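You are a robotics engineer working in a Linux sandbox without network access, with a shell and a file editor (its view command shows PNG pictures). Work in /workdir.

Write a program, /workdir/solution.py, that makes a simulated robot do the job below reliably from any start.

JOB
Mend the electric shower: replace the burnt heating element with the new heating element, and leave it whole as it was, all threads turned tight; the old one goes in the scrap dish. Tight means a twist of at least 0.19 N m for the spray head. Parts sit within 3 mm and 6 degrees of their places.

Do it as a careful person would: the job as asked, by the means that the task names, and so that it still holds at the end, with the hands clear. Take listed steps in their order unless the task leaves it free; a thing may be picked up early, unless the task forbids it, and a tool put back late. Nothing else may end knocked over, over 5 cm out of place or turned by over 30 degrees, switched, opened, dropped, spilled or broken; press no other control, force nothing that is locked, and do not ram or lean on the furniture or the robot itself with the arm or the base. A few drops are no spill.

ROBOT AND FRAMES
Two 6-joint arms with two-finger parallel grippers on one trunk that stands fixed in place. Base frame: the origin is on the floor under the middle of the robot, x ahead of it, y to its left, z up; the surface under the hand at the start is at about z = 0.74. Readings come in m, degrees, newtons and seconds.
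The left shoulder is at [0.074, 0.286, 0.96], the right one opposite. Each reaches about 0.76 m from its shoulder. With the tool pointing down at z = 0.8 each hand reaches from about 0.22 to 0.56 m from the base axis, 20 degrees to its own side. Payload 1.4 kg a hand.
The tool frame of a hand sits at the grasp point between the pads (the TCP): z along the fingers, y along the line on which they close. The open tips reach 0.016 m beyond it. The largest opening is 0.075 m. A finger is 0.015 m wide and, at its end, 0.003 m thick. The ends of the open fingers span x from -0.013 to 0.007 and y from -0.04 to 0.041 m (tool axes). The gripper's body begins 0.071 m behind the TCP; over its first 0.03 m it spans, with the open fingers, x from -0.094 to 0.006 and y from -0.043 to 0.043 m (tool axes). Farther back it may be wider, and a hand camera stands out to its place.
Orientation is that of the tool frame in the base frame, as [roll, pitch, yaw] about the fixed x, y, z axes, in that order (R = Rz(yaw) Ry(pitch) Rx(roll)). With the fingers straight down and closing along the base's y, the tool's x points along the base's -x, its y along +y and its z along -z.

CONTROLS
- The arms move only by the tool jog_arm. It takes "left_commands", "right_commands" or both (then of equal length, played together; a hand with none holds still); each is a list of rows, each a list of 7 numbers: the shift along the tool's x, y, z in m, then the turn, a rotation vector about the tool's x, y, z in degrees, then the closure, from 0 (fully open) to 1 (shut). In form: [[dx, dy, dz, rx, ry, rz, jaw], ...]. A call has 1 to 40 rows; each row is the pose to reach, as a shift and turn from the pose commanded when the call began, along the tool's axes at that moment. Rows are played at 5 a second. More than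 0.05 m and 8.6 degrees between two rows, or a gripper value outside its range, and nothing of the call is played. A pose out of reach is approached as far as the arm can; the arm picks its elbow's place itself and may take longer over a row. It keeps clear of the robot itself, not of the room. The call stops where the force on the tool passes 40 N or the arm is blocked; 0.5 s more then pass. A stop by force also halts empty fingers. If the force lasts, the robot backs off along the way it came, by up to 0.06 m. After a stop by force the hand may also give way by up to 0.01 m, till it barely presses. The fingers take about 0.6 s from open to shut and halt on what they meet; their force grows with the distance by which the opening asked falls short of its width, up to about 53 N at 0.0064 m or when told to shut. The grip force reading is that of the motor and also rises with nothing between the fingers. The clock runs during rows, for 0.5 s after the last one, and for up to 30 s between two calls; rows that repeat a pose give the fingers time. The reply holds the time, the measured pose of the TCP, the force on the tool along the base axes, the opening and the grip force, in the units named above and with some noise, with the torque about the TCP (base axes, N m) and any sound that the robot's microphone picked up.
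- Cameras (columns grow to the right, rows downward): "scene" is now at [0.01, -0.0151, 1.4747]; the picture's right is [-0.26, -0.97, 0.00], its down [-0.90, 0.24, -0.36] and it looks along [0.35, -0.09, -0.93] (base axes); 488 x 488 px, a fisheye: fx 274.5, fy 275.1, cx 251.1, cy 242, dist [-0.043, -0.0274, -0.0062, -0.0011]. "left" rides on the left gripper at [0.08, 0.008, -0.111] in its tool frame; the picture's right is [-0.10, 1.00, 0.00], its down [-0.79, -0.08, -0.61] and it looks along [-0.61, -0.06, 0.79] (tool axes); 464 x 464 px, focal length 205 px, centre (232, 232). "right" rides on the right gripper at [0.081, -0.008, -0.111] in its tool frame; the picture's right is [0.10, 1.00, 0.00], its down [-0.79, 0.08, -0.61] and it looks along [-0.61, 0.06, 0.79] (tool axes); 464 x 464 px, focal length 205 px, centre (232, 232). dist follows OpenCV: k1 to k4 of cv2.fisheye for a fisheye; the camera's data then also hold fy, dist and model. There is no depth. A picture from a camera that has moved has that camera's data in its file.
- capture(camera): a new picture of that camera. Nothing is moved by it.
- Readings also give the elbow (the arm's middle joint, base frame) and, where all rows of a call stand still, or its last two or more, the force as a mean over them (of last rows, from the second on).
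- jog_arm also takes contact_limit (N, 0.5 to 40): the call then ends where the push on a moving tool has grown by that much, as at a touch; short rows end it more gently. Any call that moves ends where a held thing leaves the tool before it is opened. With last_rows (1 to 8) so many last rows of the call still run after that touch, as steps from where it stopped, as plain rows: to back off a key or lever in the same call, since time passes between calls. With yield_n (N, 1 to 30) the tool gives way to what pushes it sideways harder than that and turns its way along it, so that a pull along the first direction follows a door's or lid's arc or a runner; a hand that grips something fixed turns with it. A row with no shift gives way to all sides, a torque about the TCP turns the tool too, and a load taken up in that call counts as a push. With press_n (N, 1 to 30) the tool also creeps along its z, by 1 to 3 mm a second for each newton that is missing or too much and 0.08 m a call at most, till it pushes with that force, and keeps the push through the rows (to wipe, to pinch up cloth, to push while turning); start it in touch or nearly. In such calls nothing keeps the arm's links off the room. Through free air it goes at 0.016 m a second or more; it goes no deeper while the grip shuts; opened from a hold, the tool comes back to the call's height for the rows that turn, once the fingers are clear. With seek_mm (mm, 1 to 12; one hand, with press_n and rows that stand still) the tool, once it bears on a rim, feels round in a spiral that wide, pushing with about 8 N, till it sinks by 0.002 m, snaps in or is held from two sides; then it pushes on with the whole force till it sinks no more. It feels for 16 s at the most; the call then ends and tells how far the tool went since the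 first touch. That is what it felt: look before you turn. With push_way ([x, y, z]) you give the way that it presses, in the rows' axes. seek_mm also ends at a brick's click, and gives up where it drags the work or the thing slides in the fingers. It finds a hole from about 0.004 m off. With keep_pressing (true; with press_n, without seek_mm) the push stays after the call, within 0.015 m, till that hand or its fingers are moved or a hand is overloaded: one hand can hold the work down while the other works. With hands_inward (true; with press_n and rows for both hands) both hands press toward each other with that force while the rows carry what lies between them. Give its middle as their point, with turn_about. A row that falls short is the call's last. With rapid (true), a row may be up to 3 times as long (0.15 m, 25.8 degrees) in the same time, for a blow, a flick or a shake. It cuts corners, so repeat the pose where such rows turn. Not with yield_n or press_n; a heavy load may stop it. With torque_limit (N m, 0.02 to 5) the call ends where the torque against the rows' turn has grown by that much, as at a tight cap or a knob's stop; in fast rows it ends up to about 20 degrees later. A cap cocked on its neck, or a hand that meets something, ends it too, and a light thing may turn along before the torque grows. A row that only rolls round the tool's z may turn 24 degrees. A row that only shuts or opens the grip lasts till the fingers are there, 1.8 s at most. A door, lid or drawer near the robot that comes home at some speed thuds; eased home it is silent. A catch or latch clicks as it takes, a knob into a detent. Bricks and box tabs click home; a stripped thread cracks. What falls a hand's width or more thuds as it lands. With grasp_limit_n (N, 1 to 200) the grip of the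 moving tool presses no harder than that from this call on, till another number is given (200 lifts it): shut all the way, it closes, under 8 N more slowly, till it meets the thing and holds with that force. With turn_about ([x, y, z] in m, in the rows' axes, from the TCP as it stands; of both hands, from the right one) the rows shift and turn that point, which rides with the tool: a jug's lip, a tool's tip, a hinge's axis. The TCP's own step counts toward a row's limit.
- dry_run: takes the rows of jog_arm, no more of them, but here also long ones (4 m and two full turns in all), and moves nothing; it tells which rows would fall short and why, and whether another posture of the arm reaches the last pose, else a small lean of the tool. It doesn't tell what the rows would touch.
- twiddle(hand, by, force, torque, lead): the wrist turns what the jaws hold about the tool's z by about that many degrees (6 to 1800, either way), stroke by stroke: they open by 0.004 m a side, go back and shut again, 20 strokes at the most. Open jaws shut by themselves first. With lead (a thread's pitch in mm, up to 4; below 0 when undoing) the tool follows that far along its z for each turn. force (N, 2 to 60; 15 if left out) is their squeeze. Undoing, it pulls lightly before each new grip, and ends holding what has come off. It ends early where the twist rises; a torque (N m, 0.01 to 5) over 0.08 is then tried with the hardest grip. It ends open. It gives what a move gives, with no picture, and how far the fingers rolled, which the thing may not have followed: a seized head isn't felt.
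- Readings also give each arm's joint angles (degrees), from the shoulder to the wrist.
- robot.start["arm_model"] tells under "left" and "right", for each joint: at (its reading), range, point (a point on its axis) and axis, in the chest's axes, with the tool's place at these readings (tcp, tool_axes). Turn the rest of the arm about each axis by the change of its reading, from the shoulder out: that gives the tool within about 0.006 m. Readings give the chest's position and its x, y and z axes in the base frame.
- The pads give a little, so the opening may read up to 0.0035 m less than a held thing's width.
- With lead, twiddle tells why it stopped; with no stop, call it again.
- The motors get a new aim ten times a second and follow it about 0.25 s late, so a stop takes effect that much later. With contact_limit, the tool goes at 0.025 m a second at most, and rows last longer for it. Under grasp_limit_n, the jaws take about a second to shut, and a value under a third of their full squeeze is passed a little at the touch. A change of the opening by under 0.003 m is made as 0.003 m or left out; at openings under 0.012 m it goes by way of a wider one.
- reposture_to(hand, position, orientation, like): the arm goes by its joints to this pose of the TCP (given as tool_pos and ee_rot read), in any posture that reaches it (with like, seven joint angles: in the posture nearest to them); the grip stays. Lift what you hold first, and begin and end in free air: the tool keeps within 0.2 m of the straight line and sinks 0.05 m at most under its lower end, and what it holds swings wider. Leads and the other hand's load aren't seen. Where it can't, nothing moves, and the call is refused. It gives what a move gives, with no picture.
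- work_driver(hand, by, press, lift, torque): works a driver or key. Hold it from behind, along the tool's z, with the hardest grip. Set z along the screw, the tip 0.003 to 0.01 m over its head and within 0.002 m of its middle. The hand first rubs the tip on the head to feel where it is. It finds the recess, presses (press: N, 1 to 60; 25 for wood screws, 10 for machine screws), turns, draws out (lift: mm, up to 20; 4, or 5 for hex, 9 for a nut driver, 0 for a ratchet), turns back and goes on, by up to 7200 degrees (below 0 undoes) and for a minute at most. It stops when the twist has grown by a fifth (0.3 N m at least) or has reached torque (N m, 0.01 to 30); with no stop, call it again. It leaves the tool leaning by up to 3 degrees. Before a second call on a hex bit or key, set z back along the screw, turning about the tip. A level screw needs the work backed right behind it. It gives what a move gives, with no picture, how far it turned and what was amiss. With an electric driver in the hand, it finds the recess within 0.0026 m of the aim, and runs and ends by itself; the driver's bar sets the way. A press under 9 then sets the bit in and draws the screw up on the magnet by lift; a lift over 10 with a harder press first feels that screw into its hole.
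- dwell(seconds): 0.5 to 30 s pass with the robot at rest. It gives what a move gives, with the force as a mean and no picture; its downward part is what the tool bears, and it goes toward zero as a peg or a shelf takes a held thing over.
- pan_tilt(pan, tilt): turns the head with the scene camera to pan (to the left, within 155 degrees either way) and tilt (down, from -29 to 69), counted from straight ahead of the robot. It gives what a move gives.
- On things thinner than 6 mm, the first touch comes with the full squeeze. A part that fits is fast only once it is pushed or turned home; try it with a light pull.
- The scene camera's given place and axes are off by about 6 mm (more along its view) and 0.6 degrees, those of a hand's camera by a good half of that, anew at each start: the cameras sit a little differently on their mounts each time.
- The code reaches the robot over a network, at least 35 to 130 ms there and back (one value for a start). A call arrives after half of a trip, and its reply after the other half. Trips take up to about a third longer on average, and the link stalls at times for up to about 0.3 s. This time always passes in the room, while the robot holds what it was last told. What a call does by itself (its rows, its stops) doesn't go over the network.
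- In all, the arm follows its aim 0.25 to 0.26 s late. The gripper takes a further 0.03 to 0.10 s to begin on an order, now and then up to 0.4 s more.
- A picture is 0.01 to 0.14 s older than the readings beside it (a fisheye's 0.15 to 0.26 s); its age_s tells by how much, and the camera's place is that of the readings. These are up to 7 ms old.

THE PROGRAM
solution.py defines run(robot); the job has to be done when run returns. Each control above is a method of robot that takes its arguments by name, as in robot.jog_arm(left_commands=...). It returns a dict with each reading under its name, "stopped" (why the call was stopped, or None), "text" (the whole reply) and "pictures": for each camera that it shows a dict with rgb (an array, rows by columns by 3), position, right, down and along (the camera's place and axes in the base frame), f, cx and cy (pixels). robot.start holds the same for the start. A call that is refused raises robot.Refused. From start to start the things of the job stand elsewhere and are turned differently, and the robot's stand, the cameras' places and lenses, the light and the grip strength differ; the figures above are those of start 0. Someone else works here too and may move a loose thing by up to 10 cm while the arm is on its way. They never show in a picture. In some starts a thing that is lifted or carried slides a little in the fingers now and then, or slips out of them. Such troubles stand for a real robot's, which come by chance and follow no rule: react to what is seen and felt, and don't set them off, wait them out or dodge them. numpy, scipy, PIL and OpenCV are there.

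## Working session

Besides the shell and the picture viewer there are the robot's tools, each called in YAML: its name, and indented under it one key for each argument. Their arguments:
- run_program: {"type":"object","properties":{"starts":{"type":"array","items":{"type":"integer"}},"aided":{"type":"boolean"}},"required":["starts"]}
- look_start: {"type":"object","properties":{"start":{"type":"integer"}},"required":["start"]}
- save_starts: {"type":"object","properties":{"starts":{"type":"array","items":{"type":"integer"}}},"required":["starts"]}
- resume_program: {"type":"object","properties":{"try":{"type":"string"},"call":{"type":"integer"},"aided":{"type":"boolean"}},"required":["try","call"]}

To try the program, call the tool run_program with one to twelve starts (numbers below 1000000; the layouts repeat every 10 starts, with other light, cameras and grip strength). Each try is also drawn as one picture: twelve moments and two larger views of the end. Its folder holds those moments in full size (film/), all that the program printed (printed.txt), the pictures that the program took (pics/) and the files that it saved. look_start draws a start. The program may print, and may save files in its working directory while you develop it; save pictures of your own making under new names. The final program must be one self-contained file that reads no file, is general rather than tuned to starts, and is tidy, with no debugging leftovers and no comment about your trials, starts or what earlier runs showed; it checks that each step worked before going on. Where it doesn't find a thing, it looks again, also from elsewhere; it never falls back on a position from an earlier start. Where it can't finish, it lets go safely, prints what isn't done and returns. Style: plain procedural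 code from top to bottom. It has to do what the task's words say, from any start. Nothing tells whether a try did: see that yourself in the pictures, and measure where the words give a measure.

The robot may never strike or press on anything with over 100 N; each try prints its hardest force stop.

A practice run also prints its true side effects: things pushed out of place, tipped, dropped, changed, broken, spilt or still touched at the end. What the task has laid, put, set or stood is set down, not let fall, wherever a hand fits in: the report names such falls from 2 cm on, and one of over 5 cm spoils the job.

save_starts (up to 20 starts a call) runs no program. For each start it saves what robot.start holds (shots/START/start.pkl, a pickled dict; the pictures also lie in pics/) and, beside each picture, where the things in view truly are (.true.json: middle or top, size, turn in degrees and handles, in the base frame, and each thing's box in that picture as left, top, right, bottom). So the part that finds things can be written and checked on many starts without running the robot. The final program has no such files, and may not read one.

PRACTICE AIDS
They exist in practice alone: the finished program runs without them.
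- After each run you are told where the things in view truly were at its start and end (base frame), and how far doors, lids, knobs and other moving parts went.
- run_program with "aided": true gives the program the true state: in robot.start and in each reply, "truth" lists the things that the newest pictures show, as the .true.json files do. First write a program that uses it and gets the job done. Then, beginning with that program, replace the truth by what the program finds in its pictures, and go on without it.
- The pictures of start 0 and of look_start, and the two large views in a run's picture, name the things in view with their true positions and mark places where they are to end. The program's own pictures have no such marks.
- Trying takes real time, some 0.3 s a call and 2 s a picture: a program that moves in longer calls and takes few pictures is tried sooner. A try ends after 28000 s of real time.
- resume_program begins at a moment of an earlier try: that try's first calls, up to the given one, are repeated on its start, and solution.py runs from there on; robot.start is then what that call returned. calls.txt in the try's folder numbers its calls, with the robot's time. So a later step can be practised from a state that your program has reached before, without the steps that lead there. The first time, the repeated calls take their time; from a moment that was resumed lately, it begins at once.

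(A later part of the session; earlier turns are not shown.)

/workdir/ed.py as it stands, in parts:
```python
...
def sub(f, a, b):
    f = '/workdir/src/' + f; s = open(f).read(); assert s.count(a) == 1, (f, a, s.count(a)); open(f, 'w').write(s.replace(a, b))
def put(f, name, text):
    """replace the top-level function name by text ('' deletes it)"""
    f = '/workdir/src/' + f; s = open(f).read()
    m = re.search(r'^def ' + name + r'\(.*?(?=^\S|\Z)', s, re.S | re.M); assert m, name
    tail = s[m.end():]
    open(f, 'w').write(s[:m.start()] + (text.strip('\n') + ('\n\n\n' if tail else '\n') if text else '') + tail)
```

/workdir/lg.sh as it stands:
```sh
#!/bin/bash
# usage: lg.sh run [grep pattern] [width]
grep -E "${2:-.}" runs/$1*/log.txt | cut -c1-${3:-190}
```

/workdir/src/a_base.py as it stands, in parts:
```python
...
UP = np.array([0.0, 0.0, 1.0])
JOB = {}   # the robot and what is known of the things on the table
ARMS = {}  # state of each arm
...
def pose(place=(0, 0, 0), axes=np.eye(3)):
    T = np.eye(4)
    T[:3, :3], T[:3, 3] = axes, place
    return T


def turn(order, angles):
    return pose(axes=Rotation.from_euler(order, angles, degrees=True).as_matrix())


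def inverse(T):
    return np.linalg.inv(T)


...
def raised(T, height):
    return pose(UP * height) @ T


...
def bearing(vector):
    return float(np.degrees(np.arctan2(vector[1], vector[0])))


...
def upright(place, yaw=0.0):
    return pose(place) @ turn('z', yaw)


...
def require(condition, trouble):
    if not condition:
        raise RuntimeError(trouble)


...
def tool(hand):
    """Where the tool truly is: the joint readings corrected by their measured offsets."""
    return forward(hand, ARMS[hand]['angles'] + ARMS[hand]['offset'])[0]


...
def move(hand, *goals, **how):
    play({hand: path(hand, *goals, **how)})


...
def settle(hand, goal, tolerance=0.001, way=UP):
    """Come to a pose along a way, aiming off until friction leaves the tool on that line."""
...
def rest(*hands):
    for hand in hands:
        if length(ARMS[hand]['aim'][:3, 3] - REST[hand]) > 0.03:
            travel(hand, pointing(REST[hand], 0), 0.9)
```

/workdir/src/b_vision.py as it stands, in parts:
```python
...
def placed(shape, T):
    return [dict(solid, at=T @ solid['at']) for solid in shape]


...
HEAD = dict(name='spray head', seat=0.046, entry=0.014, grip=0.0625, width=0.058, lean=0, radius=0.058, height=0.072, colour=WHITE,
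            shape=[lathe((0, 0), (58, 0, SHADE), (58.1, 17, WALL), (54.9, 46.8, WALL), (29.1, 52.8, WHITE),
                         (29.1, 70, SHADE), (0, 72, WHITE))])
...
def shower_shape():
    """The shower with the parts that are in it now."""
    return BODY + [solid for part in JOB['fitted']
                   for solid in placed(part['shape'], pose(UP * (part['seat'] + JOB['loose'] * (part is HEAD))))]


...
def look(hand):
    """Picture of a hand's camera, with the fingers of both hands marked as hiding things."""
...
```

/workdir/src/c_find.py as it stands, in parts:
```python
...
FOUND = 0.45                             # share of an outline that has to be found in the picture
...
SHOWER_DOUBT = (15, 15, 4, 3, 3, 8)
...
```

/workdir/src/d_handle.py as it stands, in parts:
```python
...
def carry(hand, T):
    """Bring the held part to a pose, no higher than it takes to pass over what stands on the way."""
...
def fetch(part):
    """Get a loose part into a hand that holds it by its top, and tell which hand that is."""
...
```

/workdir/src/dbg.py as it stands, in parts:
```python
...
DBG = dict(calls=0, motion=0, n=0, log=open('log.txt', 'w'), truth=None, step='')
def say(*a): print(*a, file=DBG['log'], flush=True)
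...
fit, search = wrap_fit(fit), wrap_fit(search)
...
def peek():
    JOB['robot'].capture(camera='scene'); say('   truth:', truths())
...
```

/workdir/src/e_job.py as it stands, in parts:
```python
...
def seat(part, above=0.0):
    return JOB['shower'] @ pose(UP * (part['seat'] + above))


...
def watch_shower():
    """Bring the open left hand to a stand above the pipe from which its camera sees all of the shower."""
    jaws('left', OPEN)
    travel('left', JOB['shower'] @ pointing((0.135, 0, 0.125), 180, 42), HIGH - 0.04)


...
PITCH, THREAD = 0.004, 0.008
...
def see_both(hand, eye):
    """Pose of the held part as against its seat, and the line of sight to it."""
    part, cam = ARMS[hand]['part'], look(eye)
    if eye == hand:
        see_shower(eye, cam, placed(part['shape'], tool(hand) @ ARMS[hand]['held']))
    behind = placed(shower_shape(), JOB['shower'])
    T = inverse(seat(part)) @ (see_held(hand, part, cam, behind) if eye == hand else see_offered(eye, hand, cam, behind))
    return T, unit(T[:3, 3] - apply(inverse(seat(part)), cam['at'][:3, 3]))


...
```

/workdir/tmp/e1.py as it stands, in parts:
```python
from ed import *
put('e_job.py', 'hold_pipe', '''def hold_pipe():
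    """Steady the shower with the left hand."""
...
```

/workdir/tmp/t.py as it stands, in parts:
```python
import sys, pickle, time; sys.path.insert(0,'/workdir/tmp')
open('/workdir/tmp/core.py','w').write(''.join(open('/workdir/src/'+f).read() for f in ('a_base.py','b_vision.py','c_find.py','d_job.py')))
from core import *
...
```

View /workdir/tmp/m.png

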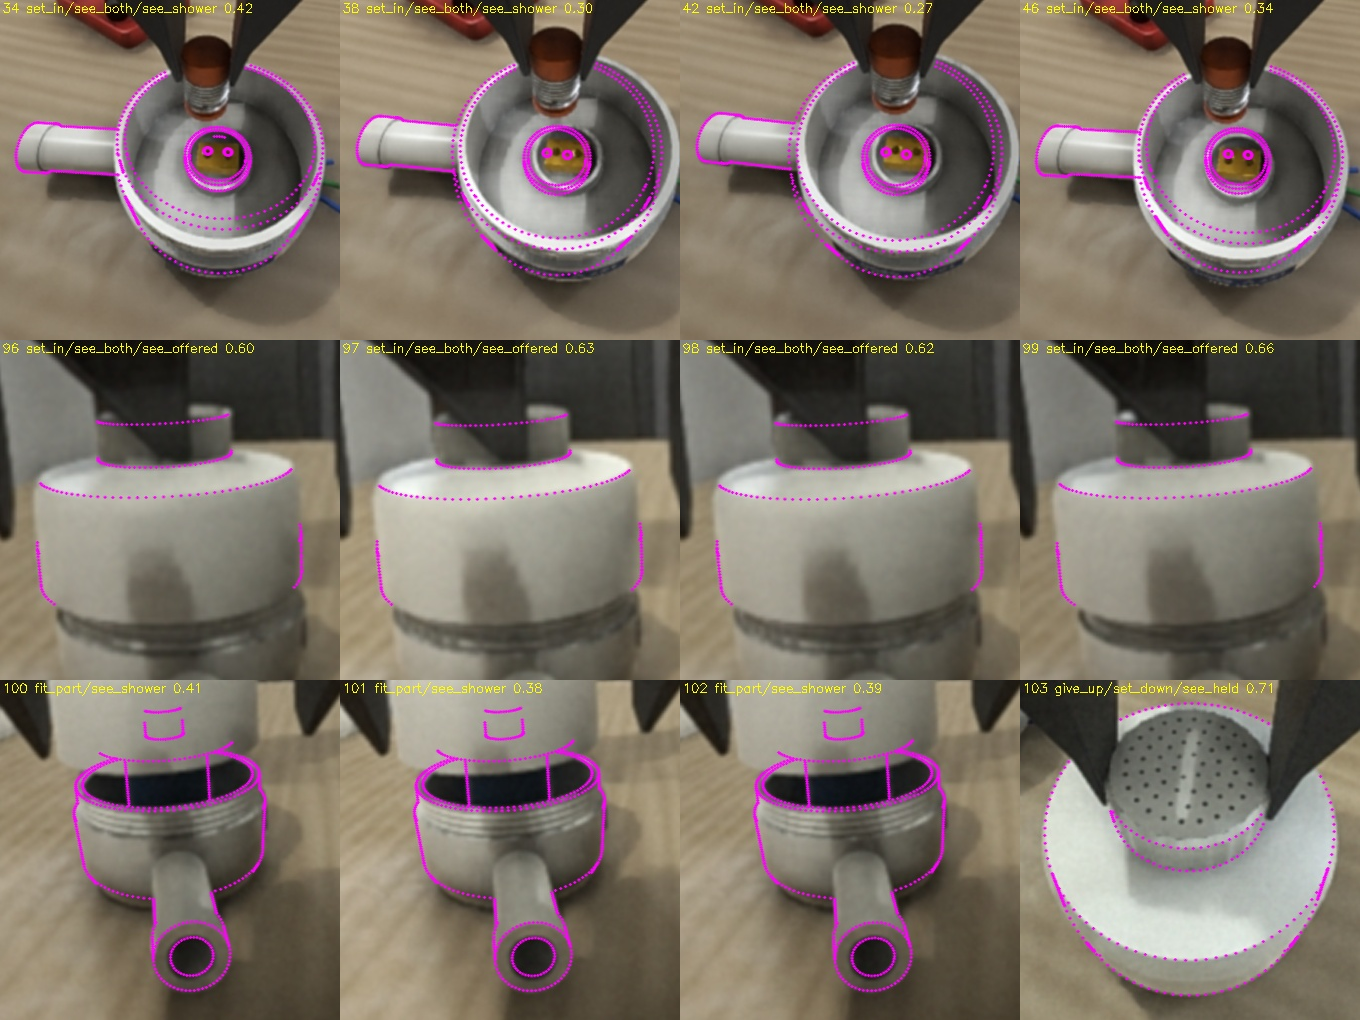

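```bash
cd /workdir && grep -l "seek_mm" runs/*/solution.py tmp/*.py 2>/dev/null | head; for s in 0 1 5 6 7 8 9; do echo -n "start $s: "; grep -E "^   set_in" runs/037_start$s/log.txt | awk '{k=$2" "$3; n[k]++; last[k]=$0} END{for(k in n) printf "%s %d; ", k, n[k]}'; echo; done; for s in 0 1 6 7 8 9; do grep -E "^   set_in (spray|new)" runs/037_start$s/log.txt | cut -c11-110 | sed "s/^/$s /"; done; grep -E "^v.*shower" runs/037_start2/log.txt | cut -c1-120 | tail -14
```

```text
runs/013_start5/solution.py
runs/014_start5/solution.py
start 0: baffle plate 3; heating chamber 1; new element 3; spray head 3; 
start 1: baffle plate 2; heating chamber 3; new element 3; spray head 3; 
start 5: baffle plate 3; heating chamber 2; new element 12; spray head 12; 
start 6: baffle plate 3; heating chamber 1; new element 1; spray head 10; 
start 7: baffle plate 3; heating chamber 3; new element 3; spray head 3; 
start 8: baffle plate 1; heating chamber 2; new element 2; spray head 10; 
start 9: baffle plate 2; heating chamber 2; new element 3; spray head 8; 
0 new element 0 [3.2 0.9 5.4] yaw-0.2 tilt[-0.2 -0.6] below rim 0.0
0 new element 1 [3.  1.5 5.3] yaw0.2 tilt[-0.1 -0.6] below rim 0.0
0 new element 2 [-0.2  0.  -0.4] yaw0.3 tilt[-0.3 -0.7] below rim 5.7
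0 spray head 0 [-4.1 -4.7 15.6] yaw-0.1 tilt[0.  0.5] below rim 0.0
0 spray head 1 [-2.6  0.1 15.7] yaw0.1 tilt[0.1 0. ] below rim 0.6
0 spray head 2 [ 5.3  1.  11.1] yaw0.2 tilt[ 0.  -0.8] below rim 5.7
1 new element 0 [-0.4 -1.2  4.3] yaw0.1 tilt[-1.8  0.1] below rim 0.0
1 new element 1 [ 0.6 -1.3  4. ] yaw0.1 tilt[-2.6  0.3] below rim 0.1
1 new element 2 [-0.9  0.5 -2.3] yaw0.2 tilt[-2.9  0.6] below rim 5.3
1 spray head 0 [ 4.1 -3.  17.8] yaw0.1 tilt[0.5 0.2] below rim 0.0
1 spray head 1 [ 3.8  0.3 16.9] yaw0.2 tilt[0.3 0.2] below rim 0.7
1 spray head 2 [ 3.7  1.6 11.5] yaw0.0 tilt[ 0.3 -0.6] below rim 5.8
6 new element 0 [-0.8 -0.1 -1. ] yaw-0.1 tilt[-0.5 -0.1] below rim 0.0
6 spray head 0 [ 1.9 -2.2 15.8] yaw-0.0 tilt[ 0.2 -0. ] below rim 0.0
6 spray head 1 [ 0.3  1.5 14.9] yaw-0.0 tilt[ 0.1 -0.3] below rim 0.8
6 spray head 2 [ 2.8  2.7 14.8] yaw-0.0 tilt[-0.1 -0.6] below rim 1.2
6 spray head 3 [ 2.2 -1.1 15.4] yaw-0.1 tilt[-0.5 -0. ] below rim 0.0
6 spray head 4 [ 0.3 -0.8 15.2] yaw-0.1 tilt[-0.3 -0.2] below rim 0.0
6 spray head 5 [ 0.4 -0.4 15.6] yaw-0.0 tilt[-0.3  0.1] below rim 0.4
6 spray head 6 [-0.5 -1.2 15.3] yaw-0.1 tilt[-0.   0.1] below rim 0.3
6 spray head 7 [ 0.7  0.6 15.2] yaw-0.2 tilt[-0.1 -0.4] below rim 0.6
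6 spray head 8 [ 1.1 -1.4 15.2] yaw-0.2 tilt[ 0.  -0.2] below rim 0.5
6 spray head 9 [1.6 1.8 9.1] yaw-0.1 tilt[ 0.  -0.9] below rim 6.3
7 new element 0 [3.8 2.9 4.5] yaw-0.2 tilt[-0.1 -0.2] below rim 0.0
7 new element 1 [2.7 2.2 4.4] yaw-0.1 tilt[-0.8 -1.3] below rim 0.0
7 new element 2 [ 0.7 -0.6 -1.2] yaw0.2 tilt[ 0.1 -0.9] below rim 5.3
7 spray head 0 [ 5.2 -3.6 16.3] yaw0.0 tilt[-0.2  0.3] below rim 0.0
7 spray head 1 [ 2.8  0.7 13.6] yaw0.2 tilt[-0.9  0.3] below rim 2.0
7 spray head 2 [1.7 1.2 9.8] yaw0.1 tilt[-0.4  0.5] below rim 6.0
8 new element 0 [1.8 0.6 6.3] yaw-0.4 tilt[-0.6  0.4] below rim 0.0
8 new element 1 [0.9 0.1 1. ] yaw-0.2 tilt[-0.6  0.5] below rim 5.9
8 spray head 0 [ 0.3 -4.3 15.3] yaw-0.3 tilt[-0.4  0.6] below rim 0.0
8 spray head 1 [ 2.8  0.6 14.6] yaw-0.2 tilt[-0.6 -0.1] below rim 0.9
8 spray head 2 [ 1.6 -1.3 14.1] yaw-0.2 tilt[-0.5  0.4] below rim 1.5
8 spray head 3 [ 2.6  1.8 15. ] yaw-0.1 tilt[-0.2  0. ] below rim 0.7
8 spray head 4 [-0.5 -0.8 14.7] yaw-0.2 tilt[-0.5  0.2] below rim 0.5
8 spray head 5 [ 1.   0.6 14.8] yaw-0.3 tilt[-0.8 -0.1] below rim 1.0
8 spray head 6 [-0.   0.5 15.2] yaw-0.3 tilt[-0.6  0.1] below rim 0.8
8 spray head 7 [-0.5  0.3 14.7] yaw-0.1 tilt[-0.8  0.1] below rim 0.7
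8 spray head 8 [-0.5 -1.3 14.8] yaw-0.3 tilt[-0.4 -0.3] below rim 0.5
8 spray head 9 [0.8 0.3 9.9] yaw-0.2 tilt[-0.3  0.1] below rim 5.3
9 new element 0 [ 3.2 -0.2  5.5] yaw0.3 tilt[-0.8 -0.1] below rim 0.0
9 new element 1 [1.8 1.1 5.5] yaw0.6 tilt[-0.5 -0.4] below rim 0.0
9 new element 2 [ 0.1  0.2 -0.2] yaw0.7 tilt[-0.4 -1. ] below rim 5.5
9 spray head 0 [ 1.8 -4.3 15.5] yaw-0.0 tilt[-0.1  0.4] below rim 0.0
9 spray head 1 [ 0.   0.9 14.7] yaw0.2 tilt[-0.5  0.1] below rim 0.2
9 spray head 2 [ 1.1 -0.7 15.3] yaw0.1 tilt[-0.2  0.1] below rim 0.4
9 spray head 3 [ 1.2 -0.6 15.1] yaw-0.1 tilt[-0.4  0.2] below rim 0.3
9 spray head 4 [ 2.   1.5 14.8] yaw-0.0 tilt[-0.4 -0.4] below rim 0.8
9 spray head 5 [ 1.9 -0.1 14.9] yaw-0.1 tilt[-0.6 -0.2] below rim 1.0
9 spray head 6 [ 1.8 -1.  15.1] yaw-0.0 tilt[-0.6  0.1] below rim 0.2
9 spray head 7 [0.6 1.1 9.1] yaw-0.1 tilt[-0.2 -1. ] below rim 5.9
v7 find_shower/learn_arm share 0.76 [ 518.9 -141.8  738.6] yaw108.1 tilt[-0.3 -0.4]
v8 bring_closer/carry_shower/see_shower share 0.67 [ 520.3 -140.5  742.3] yaw107.7 tilt[-0.3  0.1]
v9 bring_closer/carry_shower/see_shower share 0.61 [377.6 -38.  743.6] yaw105.1 tilt[-0.4 -0.4]
v13 take_off_head/hold_pipe/see_shower share 0.54 [377.1 -36.2 737.3] yaw105.1 tilt[ 0.4 -0. ]
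v14 unscrew_head/grip_seated/see_shower share 0.66 [377.  -38.  743.1] yaw104.7 tilt[-0.1 -0.3]
v16 take_off_baffle/grip_seated/see_shower share 0.73 [380.4 -38.3 742.8] yaw104.9 tilt[0.1 0.3]
v18 pull_out/hold_pipe/see_shower share 0.63 [382.8 -38.8 734.8] yaw105.8 tilt[-0.4 -0.1]
v19 pull_out/grip_seated/see_shower share 0.70 [380.7 -37.  741.8] yaw104.0 tilt[-0.3 -0.7]
v21 pull_out/hold_pipe/see_shower share 0.64 [379.8 -35.6 735.2] yaw105.6 tilt[-0.4 -0.4]
v22 pull_out/grip_seated/see_shower share 0.78 [378.1 -34.5 742. ] yaw99.3 tilt[-0.3 -0.3]
v34 set_in/see_both/see_shower share 0.42 [359.5 -46.5 741.6] yaw103.5 tilt[5.5 0.9]
v38 set_in/see_both/see_shower share 0.30 [362.9 -39.3 733.4] yaw101.5 tilt[-1.3 -1.2]
v42 set_in/see_both/see_shower share 0.27 [361.5 -40.3 735.3] yaw100.6 tilt[-1.5 -0.2]
v46 set_in/see_both/see_shower share 0.34 [366.7 -43.5 737.8] yaw105.8 tilt[ 0.1 -2.1]
```

```bash
cd /workdir && grep -n -B6 -A6 "seek_mm" runs/014_start5/solution.py | cut -c1-170 | head -50; grep -ihE "seek|felt|sank|spiral" runs/013_start5/*.txt runs/014_start5/*.txt | cut -c1-420 | head -12
```

```text
125-        print('TRIAL', off, dyaw, seek)
126-        R = down(20 + dyaw, 10)
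127-        move('right', np.r_[ax + off, 0.845], R)
128-        e, b, ax = truth()
129-        p = S['cmd']['right'][0] + np.r_[ax + off - e['centre'][:2], 0]; p[2] = 0.831
130-        move('right', p, R, hold=1); show('right'); e, b, ax = truth()
131:        kw = dict(seek_mm=seek) if seek else {}
132-        r = still('right', 15, press_n=5, push_way=[float(x) for x in way], **kw); show('right', 'press'); extra(r); e, b, ax = truth()
133-        S['cmd']['right'] = pose('right')
134-        move('right', pose('right')[0] + [0, 0, 0.05], hold=1); show('right', 'lift'); e, b, ax = truth()
135-        if pose('right')[0][2] < 0.833 or b['tilt'] > 1: break
136-        S['cmd']['right'] = pose('right')
```

```bash
cd /workdir && cut -c1-330 runs/014_start5/printed.txt | head -60
```

```text
               t=224.1 l p=[0.3921 0.0092 0.7711] rot=[-179.9, 48.7, 109.7] F=[0.3, 0.6, 0.2] T=[-0.04, 0.03, 0.02] w=0.0264 g=59.4 j=[33.8, 34.5, 0.0, 125.2, -22.1, 63.4, -26.1] stop=None
      el [0.429, -0.081, 0.863] -70.0 0 [0.838, 0.887] body [ 0.4302 -0.0799] -70.0 0 off mm [-1.1564 -1.0855]
TRIAL (0.002, 0) 0 0
      el [0.431, -0.08, 0.819] -70.0 1 [0.795, 0.844] body [ 0.4302 -0.0799] -70.0 0 off mm [ 0.8436 -0.0855]
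               t=226.2 r p=[ 0.4331 -0.0791  0.8344] rot=[-179.9, 9.9, -159.9] F=[0.9, -0.3, -0.5] T=[-0.03, 0.0, -0.02] w=0.024 g=59.8 j=[30.3, 41.8, 0.0, 80.0, 48.5, 91.9, 10.1] stop=None
      el [0.433, -0.079, 0.805] -70.0 1 [0.781, 0.83] body [ 0.4302 -0.0799] -70.0 0 off mm [2.8436 0.9145]
press          t=229.8 r p=[ 0.434  -0.0791  0.8261] rot=[-179.9, 10.0, -159.9] F=[0.0, 0.7, 6.2] T=[-0.02, 0.08, -0.05] w=0.024 g=60.1 j=[30.3, 42.4, 0.0, 80.9, 46.8, 91.8, 10.0] stop=None
   > right joints allow a turn about the tool's z of: [110.0, -130.0]
      el [0.434, -0.079, 0.798] -70.0 0 [0.773, 0.822] body [ 0.4302 -0.0799] -70.0 0 off mm [3.8436 0.9145]
lift           t=231.1 r p=[ 0.4332 -0.0802  0.8606] rot=[-179.8, 9.3, -159.9] F=[-3.2, -2.5, -0.9] T=[0.04, -0.03, -0.07] w=0.024 g=59.9 j=[30.2, 40.5, 0.0, 76.0, 54.3, 91.8, 10.0] stop=None
      el [0.432, -0.08, 0.831] -70.0 1 [0.807, 0.856] body [ 0.4302 -0.0799] -70.0 0 off mm [ 1.8436 -0.0855]
TRIAL (0.0035, 0) 0 0
      el [0.435, -0.079, 0.82] -70.0 0 [0.795, 0.844] body [ 0.4302 -0.0799] -70.0 0 off mm [4.8436 0.9145]
               t=232.9 r p=[ 0.4334 -0.0796  0.8372] rot=[179.8, 10.7, -160.1] F=[0.9, -0.5, -0.2] T=[-0.03, 0.04, 0.0] w=0.024 g=59.6 j=[30.2, 40.7, 0.0, 81.2, 47.4, 91.7, 10.1] stop=None
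      el [0.433, -0.08, 0.808] -70.0 1 [0.784, 0.833] body [ 0.4302 -0.0799] -70.0 0 off mm [ 2.8436 -0.0855]
press          t=236.6 r p=[ 0.4331 -0.0793  0.8259] rot=[179.8, 10.7, -160.1] F=[0.0, -0.4, 6.2] T=[-0.04, 0.06, 0.0] w=0.024 g=59.8 j=[30.2, 41.6, 0.0, 82.4, 45.5, 91.7, 10.1] stop=None
   > right joints allow a turn about the tool's z of: [110.0, -130.0]
      el [0.433, -0.08, 0.798] -70.0 1 [0.773, 0.822] body [ 0.4292 -0.0799] -70.0 0 off mm [ 3.8436 -0.0855]
lift           t=237.8 r p=[ 0.4321 -0.0815  0.8567] rot=[179.9, 10.0, -160.1] F=[1.0, 0.6, -0.2] T=[-0.02, -0.03, 0.02] w=0.024 g=60.4 j=[30.1, 39.7, 0.0, 78.3, 52.1, 91.7, 10.1] stop=None
      el [0.432, -0.081, 0.827] -70.0 0 [0.802, 0.852] body [ 0.4292 -0.0799] -70.0 0 off mm [ 2.8436 -1.0855]
TRIAL (0, 0.002) 0 0
      el [0.431, -0.08, 0.82] -70.0 0 [0.796, 0.845] body [ 0.4302 -0.0799] -70.0 0 off mm [ 0.8436 -0.0855]
               t=239.7 r p=[ 0.4296 -0.0751  0.8375] rot=[179.7, 10.6, -160.1] F=[-0.7, 0.0, 0.0] T=[0.01, 0.01, 0.05] w=0.024 g=60.2 j=[30.9, 40.6, 0.0, 81.3, 47.7, 91.7, 10.8] stop=None
      el [0.43, -0.077, 0.808] -70.0 0 [0.784, 0.833] body [ 0.4302 -0.0799] -70.0 0 off mm [-0.1564  2.9145]
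press          t=243.3 r p=[ 0.4303 -0.0745  0.8262] rot=[179.7, 10.7, -160.1] F=[0.4, -0.8, 4.9] T=[-0.04, 0.06, -0.02] w=0.024 g=60.1 j=[30.9, 41.6, 0.0, 82.4, 45.5, 91.7, 10.8] stop=None
   > right joints allow a turn about the tool's z of: [110.0, -130.0]
      el [0.431, -0.076, 0.798] -70.0 0 [0.773, 0.822] body [ 0.4292 -0.0799] -70.0 0 off mm [1.8436 3.9145]
lift           t=244.6 r p=[ 0.4294 -0.076   0.8595] rot=[179.8, 10.1, -160.1] F=[0.4, 0.7, -0.2] T=[0.03, -0.02, 0.02] w=0.024 g=59.8 j=[30.8, 39.6, 0.0, 77.9, 52.6, 91.7, 10.7] stop=None
      el [0.429, -0.077, 0.83] -70.0 0 [0.805, 0.854] body [ 0.4292 -0.0799] -70.0 0 off mm [-0.1564  2.9145]
TRIAL (0, 0.0035) 0 0
      el [0.43, -0.077, 0.822] -70.0 0 [0.798, 0.847] body [ 0.4292 -0.0799] -70.0 0 off mm [0.8436 2.9145]
               t=246.4 r p=[ 0.4286 -0.0752  0.8373] rot=[179.9, 10.6, -160.0] F=[-1.0, -0.6, 0.2] T=[0.01, 0.05, 0.03] w=0.024 g=60.1 j=[31.0, 40.5, 0.0, 81.6, 47.5, 91.9, 10.8] stop=None
      el [0.429, -0.077, 0.808] -70.0 0 [0.783, 0.833] body [ 0.4292 -0.0799] -70.0 0 off mm [-0.1564  2.9145]
press          t=250.1 r p=[ 0.4287 -0.0741  0.8259] rot=[179.9, 10.7, -160.0] F=[0.9, 0.0, 6.0] T=[-0.01, 0.11, 0.02] w=0.024 g=59.8 j=[31.1, 41.3, 0.0, 82.8, 45.3, 91.9, 10.9] stop=None
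   > right joints allow a turn about the tool's z of: [110.0, -130.0]
      el [0.43, -0.076, 0.798] -70.0 1 [0.773, 0.822] body [ 0.4292 -0.0799] -70.0 0 off mm [0.8436 3.9145]
lift           t=251.3 r p=[ 0.4284 -0.0754  0.8584] rot=[-180.0, 10.0, -159.9] F=[0.4, -0.7, -0.2] T=[0.0, -0.02, 0.01] w=0.024 g=59.7 j=[31.0, 39.6, 0.0, 78.0, 52.6, 91.9, 10.8] stop=None
      el [0.429, -0.077, 0.829] -70.0 0 [0.804, 0.854] body [ 0.4292 -0.0799] -70.0 0 off mm [-0.1564  2.9145]
TRIAL (0, 0) 12 0
      el [0.429, -0.08, 0.821] -58.0 1 [0.796, 0.846] body [ 0.4292 -0.0799] -70.0 0 off mm [-0.1564 -0.0855]
               t=253.4 r p=[ 0.4307 -0.0799  0.8385] rot=[-179.7, 10.5, -148.2] F=[0.5, 0.3, -0.3] T=[0.0, 0.01, 0.02] w=0.024 g=59.9 j=[30.9, 40.3, 0.0, 81.6, 47.6, 90.2, -0.9] stop=None
      el [0.43, -0.08, 0.809] -58.0 1 [0.785, 0.834] body [ 0.4292 -0.0799] -70.0 0 off mm [ 0.8436 -0.0855]
press          t=257.0 r p=[ 0.4308 -0.0791  0.8261] rot=[-179.7, 10.6, -148.2] F=[-0.9, 0.0, 4.0] T=[-0.03, 0.02, -0.01] w=0.024 g=60.2 j=[30.9, 41.3, 0.0, 82.9, 45.2, 90.2, -0.9] stop=None
   > right joints allow a turn about the tool's z of: [120.0, -120.0]
      el [0.431, -0.08, 0.797] -58.0 1 [0.773, 0.822] body [ 0.4292 -0.0799] -70.0 0 off mm [ 1.8436 -0.0855]
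lift           t=258.4 r p=[ 0.4296 -0.0807  0.8579] rot=[-179.7, 9.9, -148.2] F=[0.4, 0.0, -0.4] T=[0.01, -0.01, 0.02] w=0.024 g=59.5 j=[30.9, 39.3, 0.0, 78.7, 52.0, 90.1, -0.9] stop=None
      el [0.429, -0.081, 0.829] -58.0 1 [0.804, 0.853] body [ 0.4292 -0.0799] -70.0 0 off mm [-0.1564 -1.0855]
TRIAL (0, 0) 25 0
      el [0.431, -0.082, 0.822] -46.0 1 [0.797, 0.847] body [ 0.4292 -0.0799] -70.0 0 off mm [ 1.8436 -2.0855]
               t=260.4 r p=[ 0.429  -0.0789  0.8394] rot=[-179.9, 10.6, -135.1] F=[2.5, 0.5, -0.2] T=[-0.02, 0.03, -0.03] w=0.024 g=59.9 j=[31.3, 40.0, 0.0, 82.0, 47.7, 87.6, -13.4] stop=None
      el [0.429, -0.081, 0.81] -45.0 0 [0.785, 0.835] body [ 0.4292 -0.0799] -70.0 0 off mm [-0.1564 -1.0855]
press          t=264.1 r p=[ 0.4297 -0.078   0.8263] rot=[-180.0, 10.8, -135.1] F=[0.1, 0.2, 4.6] T=[-0.02, 0.08, 0.01] w=0.024 g=60.3 j=[31.4, 41.0, 0.0, 83.4, 45.1, 87.5, -13.3] stop=None
   > right joints allow a turn about the tool's z of: [130.0, -100.0]
      el [0.43, -0.08, 0.798] -45.0 1 [0.773, 0.822] body [ 0.4292 -0.0799] -70.0 0 off mm [ 0.8436 -0.0855]
lift           t=265.3 r p=[ 0.4269 -0.0783  0.8595] rot=[179.9, 10.2, -134.9] F=[-0.1, 0.3, -0.4] T=[0.02, -0.05, 0.0] w=0.024 g=60.2 j=[31.5, 38.7, 0.0, 79.4, 52.0, 87.5, -13.3] stop=None
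      el [0.427, -0.08, 0.83] -45.0 0 [0.805, 0.855] body [ 0.4292 -0.0799] -70.0 0 off mm [-2.1564 -0.0855]
TRIAL (0.004, 0) 0 5
      el [0.432, -0.078, 0.823] -69.0 0 [0.798, 0.847] body [ 0.4292 -0.0799] -70.0 0 off mm [2.8436 1.9145]
               t=267.8 r p=[ 0.4353 -0.0796  0.8388] rot=[179.8, 10.4, -159.8] F=[-0.1, -0.3, 0.5] T=[0.0, 0.04, 0.0] w=0.024 g=60.3 j=[30.0, 41.3, 0.0, 79.8, 48.6, 91.5, 9.6] stop=None
      el [0.435, -0.08, 0.81] -70.0 0 [0.785, 0.835] body [ 0.4292 -0.0799] -70.0 0 off mm [ 5.8436 -0.0855]
```

```bash
cd /workdir && sed -n '61,100p' runs/014_start5/printed.txt | cut -c1-300 | grep -vE "joints allow" | sed -E 's/j=\[[^]]*\]//'
```

```text
press          t=286.0 r p=[ 0.4382 -0.0818  0.826 ] rot=[178.1, 11.7, -159.9] F=[1.1, 1.8, 7.5] T=[0.0, 0.01, -0.03] w=0.024 g=60.1  stop=None
   > the right tool went since the first touch: [0.0012, -0.0011, 0.0001]
      el [0.438, -0.08, 0.798] -69.0 2 [0.773, 0.823] body [ 0.4292 -0.0799] -70.0 0 off mm [ 8.8436 -0.0855]
lift           t=287.3 r p=[ 0.435  -0.0906  0.8528] rot=[179.1, 9.6, -159.9] F=[0.4, 0.2, 0.0] T=[0.06, 0.04, 0.02] w=0.024 g=60.0  stop=None
      el [0.434, -0.09, 0.824] -70.0 1 [0.799, 0.848] body [ 0.4292 -0.0799] -70.0 0 off mm [  4.8436 -10.0855]
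TRIAL (0, 0.004) 0 5
      el [0.431, -0.08, 0.822] -70.0 1 [0.797, 0.846] body [ 0.4292 -0.0799] -70.0 0 off mm [ 1.8436 -0.0855]
               t=289.1 r p=[ 0.4294 -0.0733  0.8397] rot=[-179.6, 10.8, -159.9] F=[-0.4, 0.6, 0.6] T=[-0.01, 0.04, 0.06] w=0.024 g=59.7  stop=None
      el [0.43, -0.075, 0.811] -70.0 1 [0.786, 0.835] body [ 0.4292 -0.0799] -70.0 0 off mm [0.8436 4.9145]
press          t=307.4 r p=[ 0.4317 -0.0768  0.8261] rot=[178.8, 12.3, -160.1] F=[0.8, 1.1, 7.4] T=[0.01, 0.03, -0.02] w=0.024 g=59.8  stop=None
   > the right tool went since the first touch: [0.0011, -0.001, 0.0]
      el [0.431, -0.075, 0.798] -69.0 2 [0.773, 0.823] body [ 0.4292 -0.0799] -70.0 0 off mm [1.8436 4.9145]
lift           t=308.6 r p=[ 0.4276 -0.0852  0.8553] rot=[-179.9, 10.0, -160.1] F=[-0.2, 0.3, -0.7] T=[0.03, 0.02, -0.02] w=0.024 g=59.8  stop=None
      el [0.426, -0.084, 0.826] -70.0 1 [0.801, 0.851] body [ 0.4292 -0.0799] -70.0 0 off mm [-3.1564 -4.0855]
TRIAL (0.002, 0) 25 5
      el [0.435, -0.087, 0.824] -45.0 2 [0.799, 0.849] body [ 0.4292 -0.0799] -70.0 0 off mm [ 5.8436 -7.0855]
               t=311.1 r p=[ 0.4329 -0.077   0.8398] rot=[-178.8, 10.6, -134.9] F=[0.6, 0.7, -0.4] T=[0.02, 0.04, -0.03] w=0.024 g=59.6  stop=None
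      el [0.433, -0.079, 0.811] -45.0 2 [0.786, 0.836] body [ 0.4292 -0.0799] -70.0 0 off mm [3.8436 0.9145]
press          t=329.4 r p=[ 0.4351 -0.0802  0.8261] rot=[179.7, 11.3, -134.9] F=[0.7, 1.0, 6.7] T=[0.02, 0.08, 0.02] w=0.024 g=59.8  stop=None
   > the right tool went since the first touch: [0.001, -0.0011, -0.0002]
      el [0.434, -0.079, 0.798] -44.0 0 [0.773, 0.822] body [ 0.4292 -0.0799] -70.0 0 off mm [4.8436 0.9145]
lift           t=330.6 r p=[ 0.4338 -0.0842  0.8563] rot=[180.0, 10.0, -135.1] F=[-0.1, 0.1, -1.2] T=[0.07, 0.0, -0.04] w=0.024 g=59.6  stop=None
      el [0.432, -0.083, 0.827] -45.0 1 [0.802, 0.852] body [ 0.4292 -0.0799] -70.0 0 off mm [ 2.8436 -3.0855]
```

```bash
cd /workdir && python3 - <<'EOF'
from ed import *
put('c_find.py', 'see_shower', '''
def see_shower(hand, cam=None):
    """Measure the shower's pose anew with a hand's camera; where the fit is poor, search more widely from there."""
    cam, shape = cam or look(hand), shower_shape()
    behind = [solid for owner, arm in ARMS.items() if arm['part'] and arm['part'] not in JOB['fitted']
              for solid in placed(arm['part']['shape'], tool(owner) @ arm['held'])]
    T, share = search(cam, shape, [JOB['shower'] @ turn('z', yaw) for yaw in (0, -6, 6)], SHOWER_DOUBT, behind, window=14)
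    if share < 0.6:
        guesses = [upright(np.r_[T[:2, 3], JOB['shower'][2, 3]], bearing(T[:3, 0]) + yaw) for yaw in (0, -10, 10)]
        wider = search(cam, shape, guesses, (20, 20, 10, 3, 3, 8), behind, window=24, scales=(0.9, 1.0, 1.1))
        T, share = max((T, share), wider, key=lambda result: result[1])
    require(share > FOUND, f'the {hand} hand does not see the shower where it was')
    JOB['shower'] = T
    return T
''')
sub('e_job.py', """    if eye == hand:
        see_shower(eye, cam, placed(part['shape'], tool(hand) @ ARMS[hand]['held']))
    behind = placed(shower_shape(), JOB['shower'])
""", """    behind = placed(shower_shape(), see_shower(eye, cam))
""")
EOF
cat > tmp/x3.py <<'EOF'
def experiment():
    hand = fetch(HEAD); rest('left'); watch_shower(); see_shower('left'); JOB['loose'] = THREAD
    carry(hand, seat(HEAD, 0.05) @ turn('z', bearing((inverse(seat(HEAD)) @ ARMS[hand]['aim'] @ ARMS[hand]['held'])[:3, 0]) * 0))
    for ex, ey, tl in [(0, 0, 3), (2.5, 0, 3), (-2.5, 0, 3), (0, 2.5, 3), (0, -2.5, 3), (0, 3.5, 4), (0, -3.5, 4), (-2.5, 2.5, 4), (2.5, -2.5, 4)]:
        move(hand, seat(HEAD, 0.026) @ inverse(ARMS[hand]['held']), step=0.01)
        T, _ = see_both(hand, 'left')
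        hold = pose((ex / 1000, ey / 1000, 0)) @ inverse(seat(HEAD) @ T) @ tool(hand)
        at = lambda x, z, a: seat(HEAD, z) @ pose((x, 0, 0)) @ turn('y', a) @ hold
        fix = settle(hand, at(0.005, 0.024, tl), 0.001)
        move(hand, fix @ at(0.005, 0.008, tl), push=-3 * UP, step=0.004)
        z1 = tool(hand)[2, 3]
        move(hand, fix @ at(-0.003, 0.006, tl * 0.7), fix @ at(-0.005, 0.004, 0), fix @ at(0, 0.004, 0), push=-4 * UP, step=0.002, swing=1)
        z2 = tool(hand)[2, 3]
        peek(); tr = {t['name']: t for t in DBG['truth'] if 'centre' in t}
        say('RES', ex, ey, tl, 'first', T[:3, 3] * 1000, 'drop', round((z1 - z2) * 1000, 1), tr['spray head']['centre'], tr['spray head']['tilt'], tr['electric shower']['centre'], tr['electric shower']['tilt'])
        move(hand, raised(ARMS[hand]['aim'], 0.025), step=0.008)
EOF
python3 mk.py from=037_start5:12,037_start6:12,037_start8:12 first=12 last=12 exp=tmp/x3.py
```

```text
resume 037_start5 call 297
resume 037_start6 call 331
resume 037_start8 call 305
```

resume_program:
  try: "037_start5"
  call: 297
  aided: true

```text
start 5: the program ran to its end; ended at 466 s after 32 calls; force stops 0; side effects: wj spray is still touched; picture: runs/038_start5/film.png
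truly, at the start (base frame, m): electric shower middle [0.493, -0.101, 0.77], turned -110.0 degrees; new heating element middle [0.497, -0.357, 0.771], turned -100.0 degrees; spray head middle [0.487, -0.117, 0.822], turned -110.0 degrees; scrap dish top [0.505, 0.119, 0.744], turned -93.0 degrees; scrap dish middle [0.505, 0.119, 0.752], turned -93.0 degrees; card holder middle [0.497, -0.357, 0.747], turned -100.0 degrees
truly, at the end (base frame, m): electric shower middle [0.371, -0.03, 0.77], turned -67.0 degrees; heating chamber middle [0.378, -0.046, 0.793], turned -67.0 degrees; spray head middle [0.375, -0.044, 0.843], turned 8.0 degrees; burnt heating element middle [0.495, 0.116, 0.757], turned -47.0 degrees; scrap dish top [0.505, 0.119, 0.744], turned -93.0 degrees; scrap dish middle [0.505, 0.119, 0.752], turned -93.0 degrees
truly, parts that move: kitchen light switch slides from 0 (shut) to 4 (open) mm: -0 at the start, -0 to -0 on the way, -0 at the end
The shower is mended.
Traceback (most recent call last):
  File "solution.py", line 1528, in experiment
    T, _ = see_both(hand, 'left')
           ~~~~~~~~^^^^^^^^^^^^^^
  File "solution.py", line 1252, in see_both
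    behind = placed(shower_shape(), see_shower(eye, cam))
                                    ~~~~~~~~~~^^^^^^^^^^
  File "solution.py", line 665, in see_shower
    require(share > FOUND, f'the {hand} hand does not see the shower where it was')
    ~~~~~~~^^^^^^^^^^^^^^^^^^^^^^^^^^^^^^^^^^^^^^^^^^^^^^^^^^^^^^^^^^^^^^^^^^^^^^^^
  File "solution.py", line 79, in require
    raise RuntimeError(trouble)
RuntimeError: the left hand does not see the shower where it was
```

resume_program:
  try: "037_start6"
  call: 331
  aided: true

```text
start 6: the program ran to its end; ended at 555 s after 78 calls; force stops 0; side effects: wj spray is still touched; picture: runs/039_start6/film.png
truly, at the start (base frame, m): electric shower middle [0.502, 0.048, 0.77], turned -88.0 degrees; new heating element middle [0.549, -0.175, 0.752], turned 57.0 degrees; spray head middle [0.502, 0.03, 0.822], turned -88.0 degrees; scrap dish top [0.475, 0.285, 0.744], turned -84.0 degrees; card holder middle [0.443, -0.194, 0.747], turned -93.0 degrees; scrap dish middle [0.475, 0.285, 0.752], turned -84.0 degrees
truly, at the end (base frame, m): electric shower middle [0.372, -0.041, 0.77], turned -78.0 degrees; spray head middle [0.375, -0.063, 0.836], turned -2.0 degrees; burnt heating element middle [0.466, 0.289, 0.757], turned -92.0 degrees; scrap dish top [0.475, 0.285, 0.744], turned -84.0 degrees; card holder middle [0.443, -0.194, 0.747], turned -93.0 degrees; scrap dish middle [0.475, 0.285, 0.752], turned -84.0 degrees; leaflet middle [0.817, -0.025, 0.873], turned -94.0 degrees
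truly, parts that move: kitchen light switch slides from 0 (shut) to 4 (open) mm: -0 at the start, -0 to -0 on the way, -0 at the end
The shower is mended.
Traceback (most recent call last):
  File "solution.py", line 1528, in experiment
    T, _ = see_both(hand, 'left')
           ~~~~~~~~^^^^^^^^^^^^^^
  File "solution.py", line 1252, in see_both
    behind = placed(shower_shape(), see_shower(eye, cam))
                                    ~~~~~~~~~~^^^^^^^^^^
  File "solution.py", line 665, in see_shower
    require(share > FOUND, f'the {hand} hand does not see the shower where it was')
    ~~~~~~~^^^^^^^^^^^^^^^^^^^^^^^^^^^^^^^^^^^^^^^^^^^^^^^^^^^^^^^^^^^^^^^^^^^^^^^^
  File "solution.py", line 79, in require
    raise RuntimeError(trouble)
RuntimeError: the left hand does not see the shower where it was
```

```bash
cd /workdir && for r in 038 039; do ./lg.sh $r "RES|Error|TROUBLE" 170;  ./lg.sh $r "^v" 120 | head -8; done
```

```text
RES 0 0 3 first [ 0.3  3.8 28.4] drop -1.5 [0.379, -0.046, 0.838] 3 [0.371, -0.031, 0.772] 3
RES 2.5 0 3 first [-1.   1.4 24. ] drop -1.5 [0.376, -0.042, 0.838] 3 [0.371, -0.031, 0.772] 2
    raise RuntimeError(trouble)
RuntimeError: the left hand does not see the shower where it was
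v1 fetch/pick_up/see_loose share 0.79 [ 320.9 -268.9  738.7] yaw96.4 tilt[0.2 0.2]
v2 fetch/pick_up/see_loose share 0.79 [ 320.9 -268.9  738.7] yaw96.4 tilt[0.2 0.2]
v3 fetch/pick_up/see_held share 0.71 [ 319.6 -267.6  769.4] yaw96.3 tilt[0.5 0. ]
v4 experiment/see_shower share 0.67 [373.2 -43.2 737. ] yaw113.3 tilt[-0.6  0.3]
v5 experiment/see_both/see_shower share 0.48 [370.9 -38.9 733.6] yaw113.4 tilt[ 1.6 -1.6]
v6 experiment/see_both/see_shower share 0.48 [370.5 -38.6 733.6] yaw113.3 tilt[ 1.7 -1.7]
v7 experiment/see_both/see_offered share 0.68 [369.4 -42.2 808. ] yaw113.2 tilt[-0.8  0.8]
v8 experiment/see_both/see_shower share 0.46 [370.5 -37.1 735. ] yaw113.1 tilt[ 1.3 -1.8]
RES 0 0 3 first [-2.5  1.3 24.6] drop -1.3 [0.377, -0.054, 0.838] 2 [0.373, -0.039, 0.772] 2
RES 2.5 0 3 first [-0.3  1.2 22. ] drop -1.6 [0.374, -0.054, 0.838] 3 [0.373, -0.039, 0.773] 3
RES -2.5 0 3 first [ 1.9  3.8 21.8] drop -0.1 [0.375, -0.061, 0.837] 2 [0.371, -0.041, 0.775] 6
RES 0 2.5 3 first [-1.2 -1.3 23.6] drop -1.3 [0.373, -0.056, 0.838] 3 [0.372, -0.042, 0.772] 3
RES 0 -2.5 3 first [ 4.   3.  23.2] drop -1.0 [0.377, -0.059, 0.838] 2 [0.372, -0.042, 0.772] 2
RES 0 3.5 4 first [ 0.1  2.  23.9] drop -1.9 [0.372, -0.06, 0.838] 3 [0.372, -0.043, 0.773] 3
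RES 0 -3.5 4 first [ 1.7  3.3 21.9] drop -1.0 [0.379, -0.059, 0.838] 3 [0.372, -0.043, 0.772] 3
    raise RuntimeError(trouble)
RuntimeError: the left hand does not see the shower where it was
v1 fetch/pick_up/see_loose share 0.79 [ 309.9 -278.6  738.3] yaw94.5 tilt[0.4 0.1]
v2 fetch/pick_up/see_loose share 0.79 [ 309.9 -278.6  738.2] yaw94.5 tilt[0.4 0.1]
v3 fetch/pick_up/see_held share 0.75 [ 306.8 -278.9  768.5] yaw94.5 tilt[0.8 0.1]
v4 experiment/see_shower share 0.64 [377.5 -49.1 734.5] yaw104.0 tilt[-0.1 -0.2]
v5 experiment/see_both/see_shower share 0.47 [376.3 -45.5 732.6] yaw104.0 tilt[ 1.8 -1.4]
v6 experiment/see_both/see_shower share 0.48 [376.8 -46.2 732. ] yaw104.2 tilt[ 1.5 -1.5]
v7 experiment/see_both/see_offered share 0.67 [378.  -50.8 802.5] yaw104.2 tilt[-0.1 -0.3]
v8 experiment/see_both/see_shower share 0.45 [377.2 -44.7 731.5] yaw104.2 tilt[ 0.7 -2.4]
```

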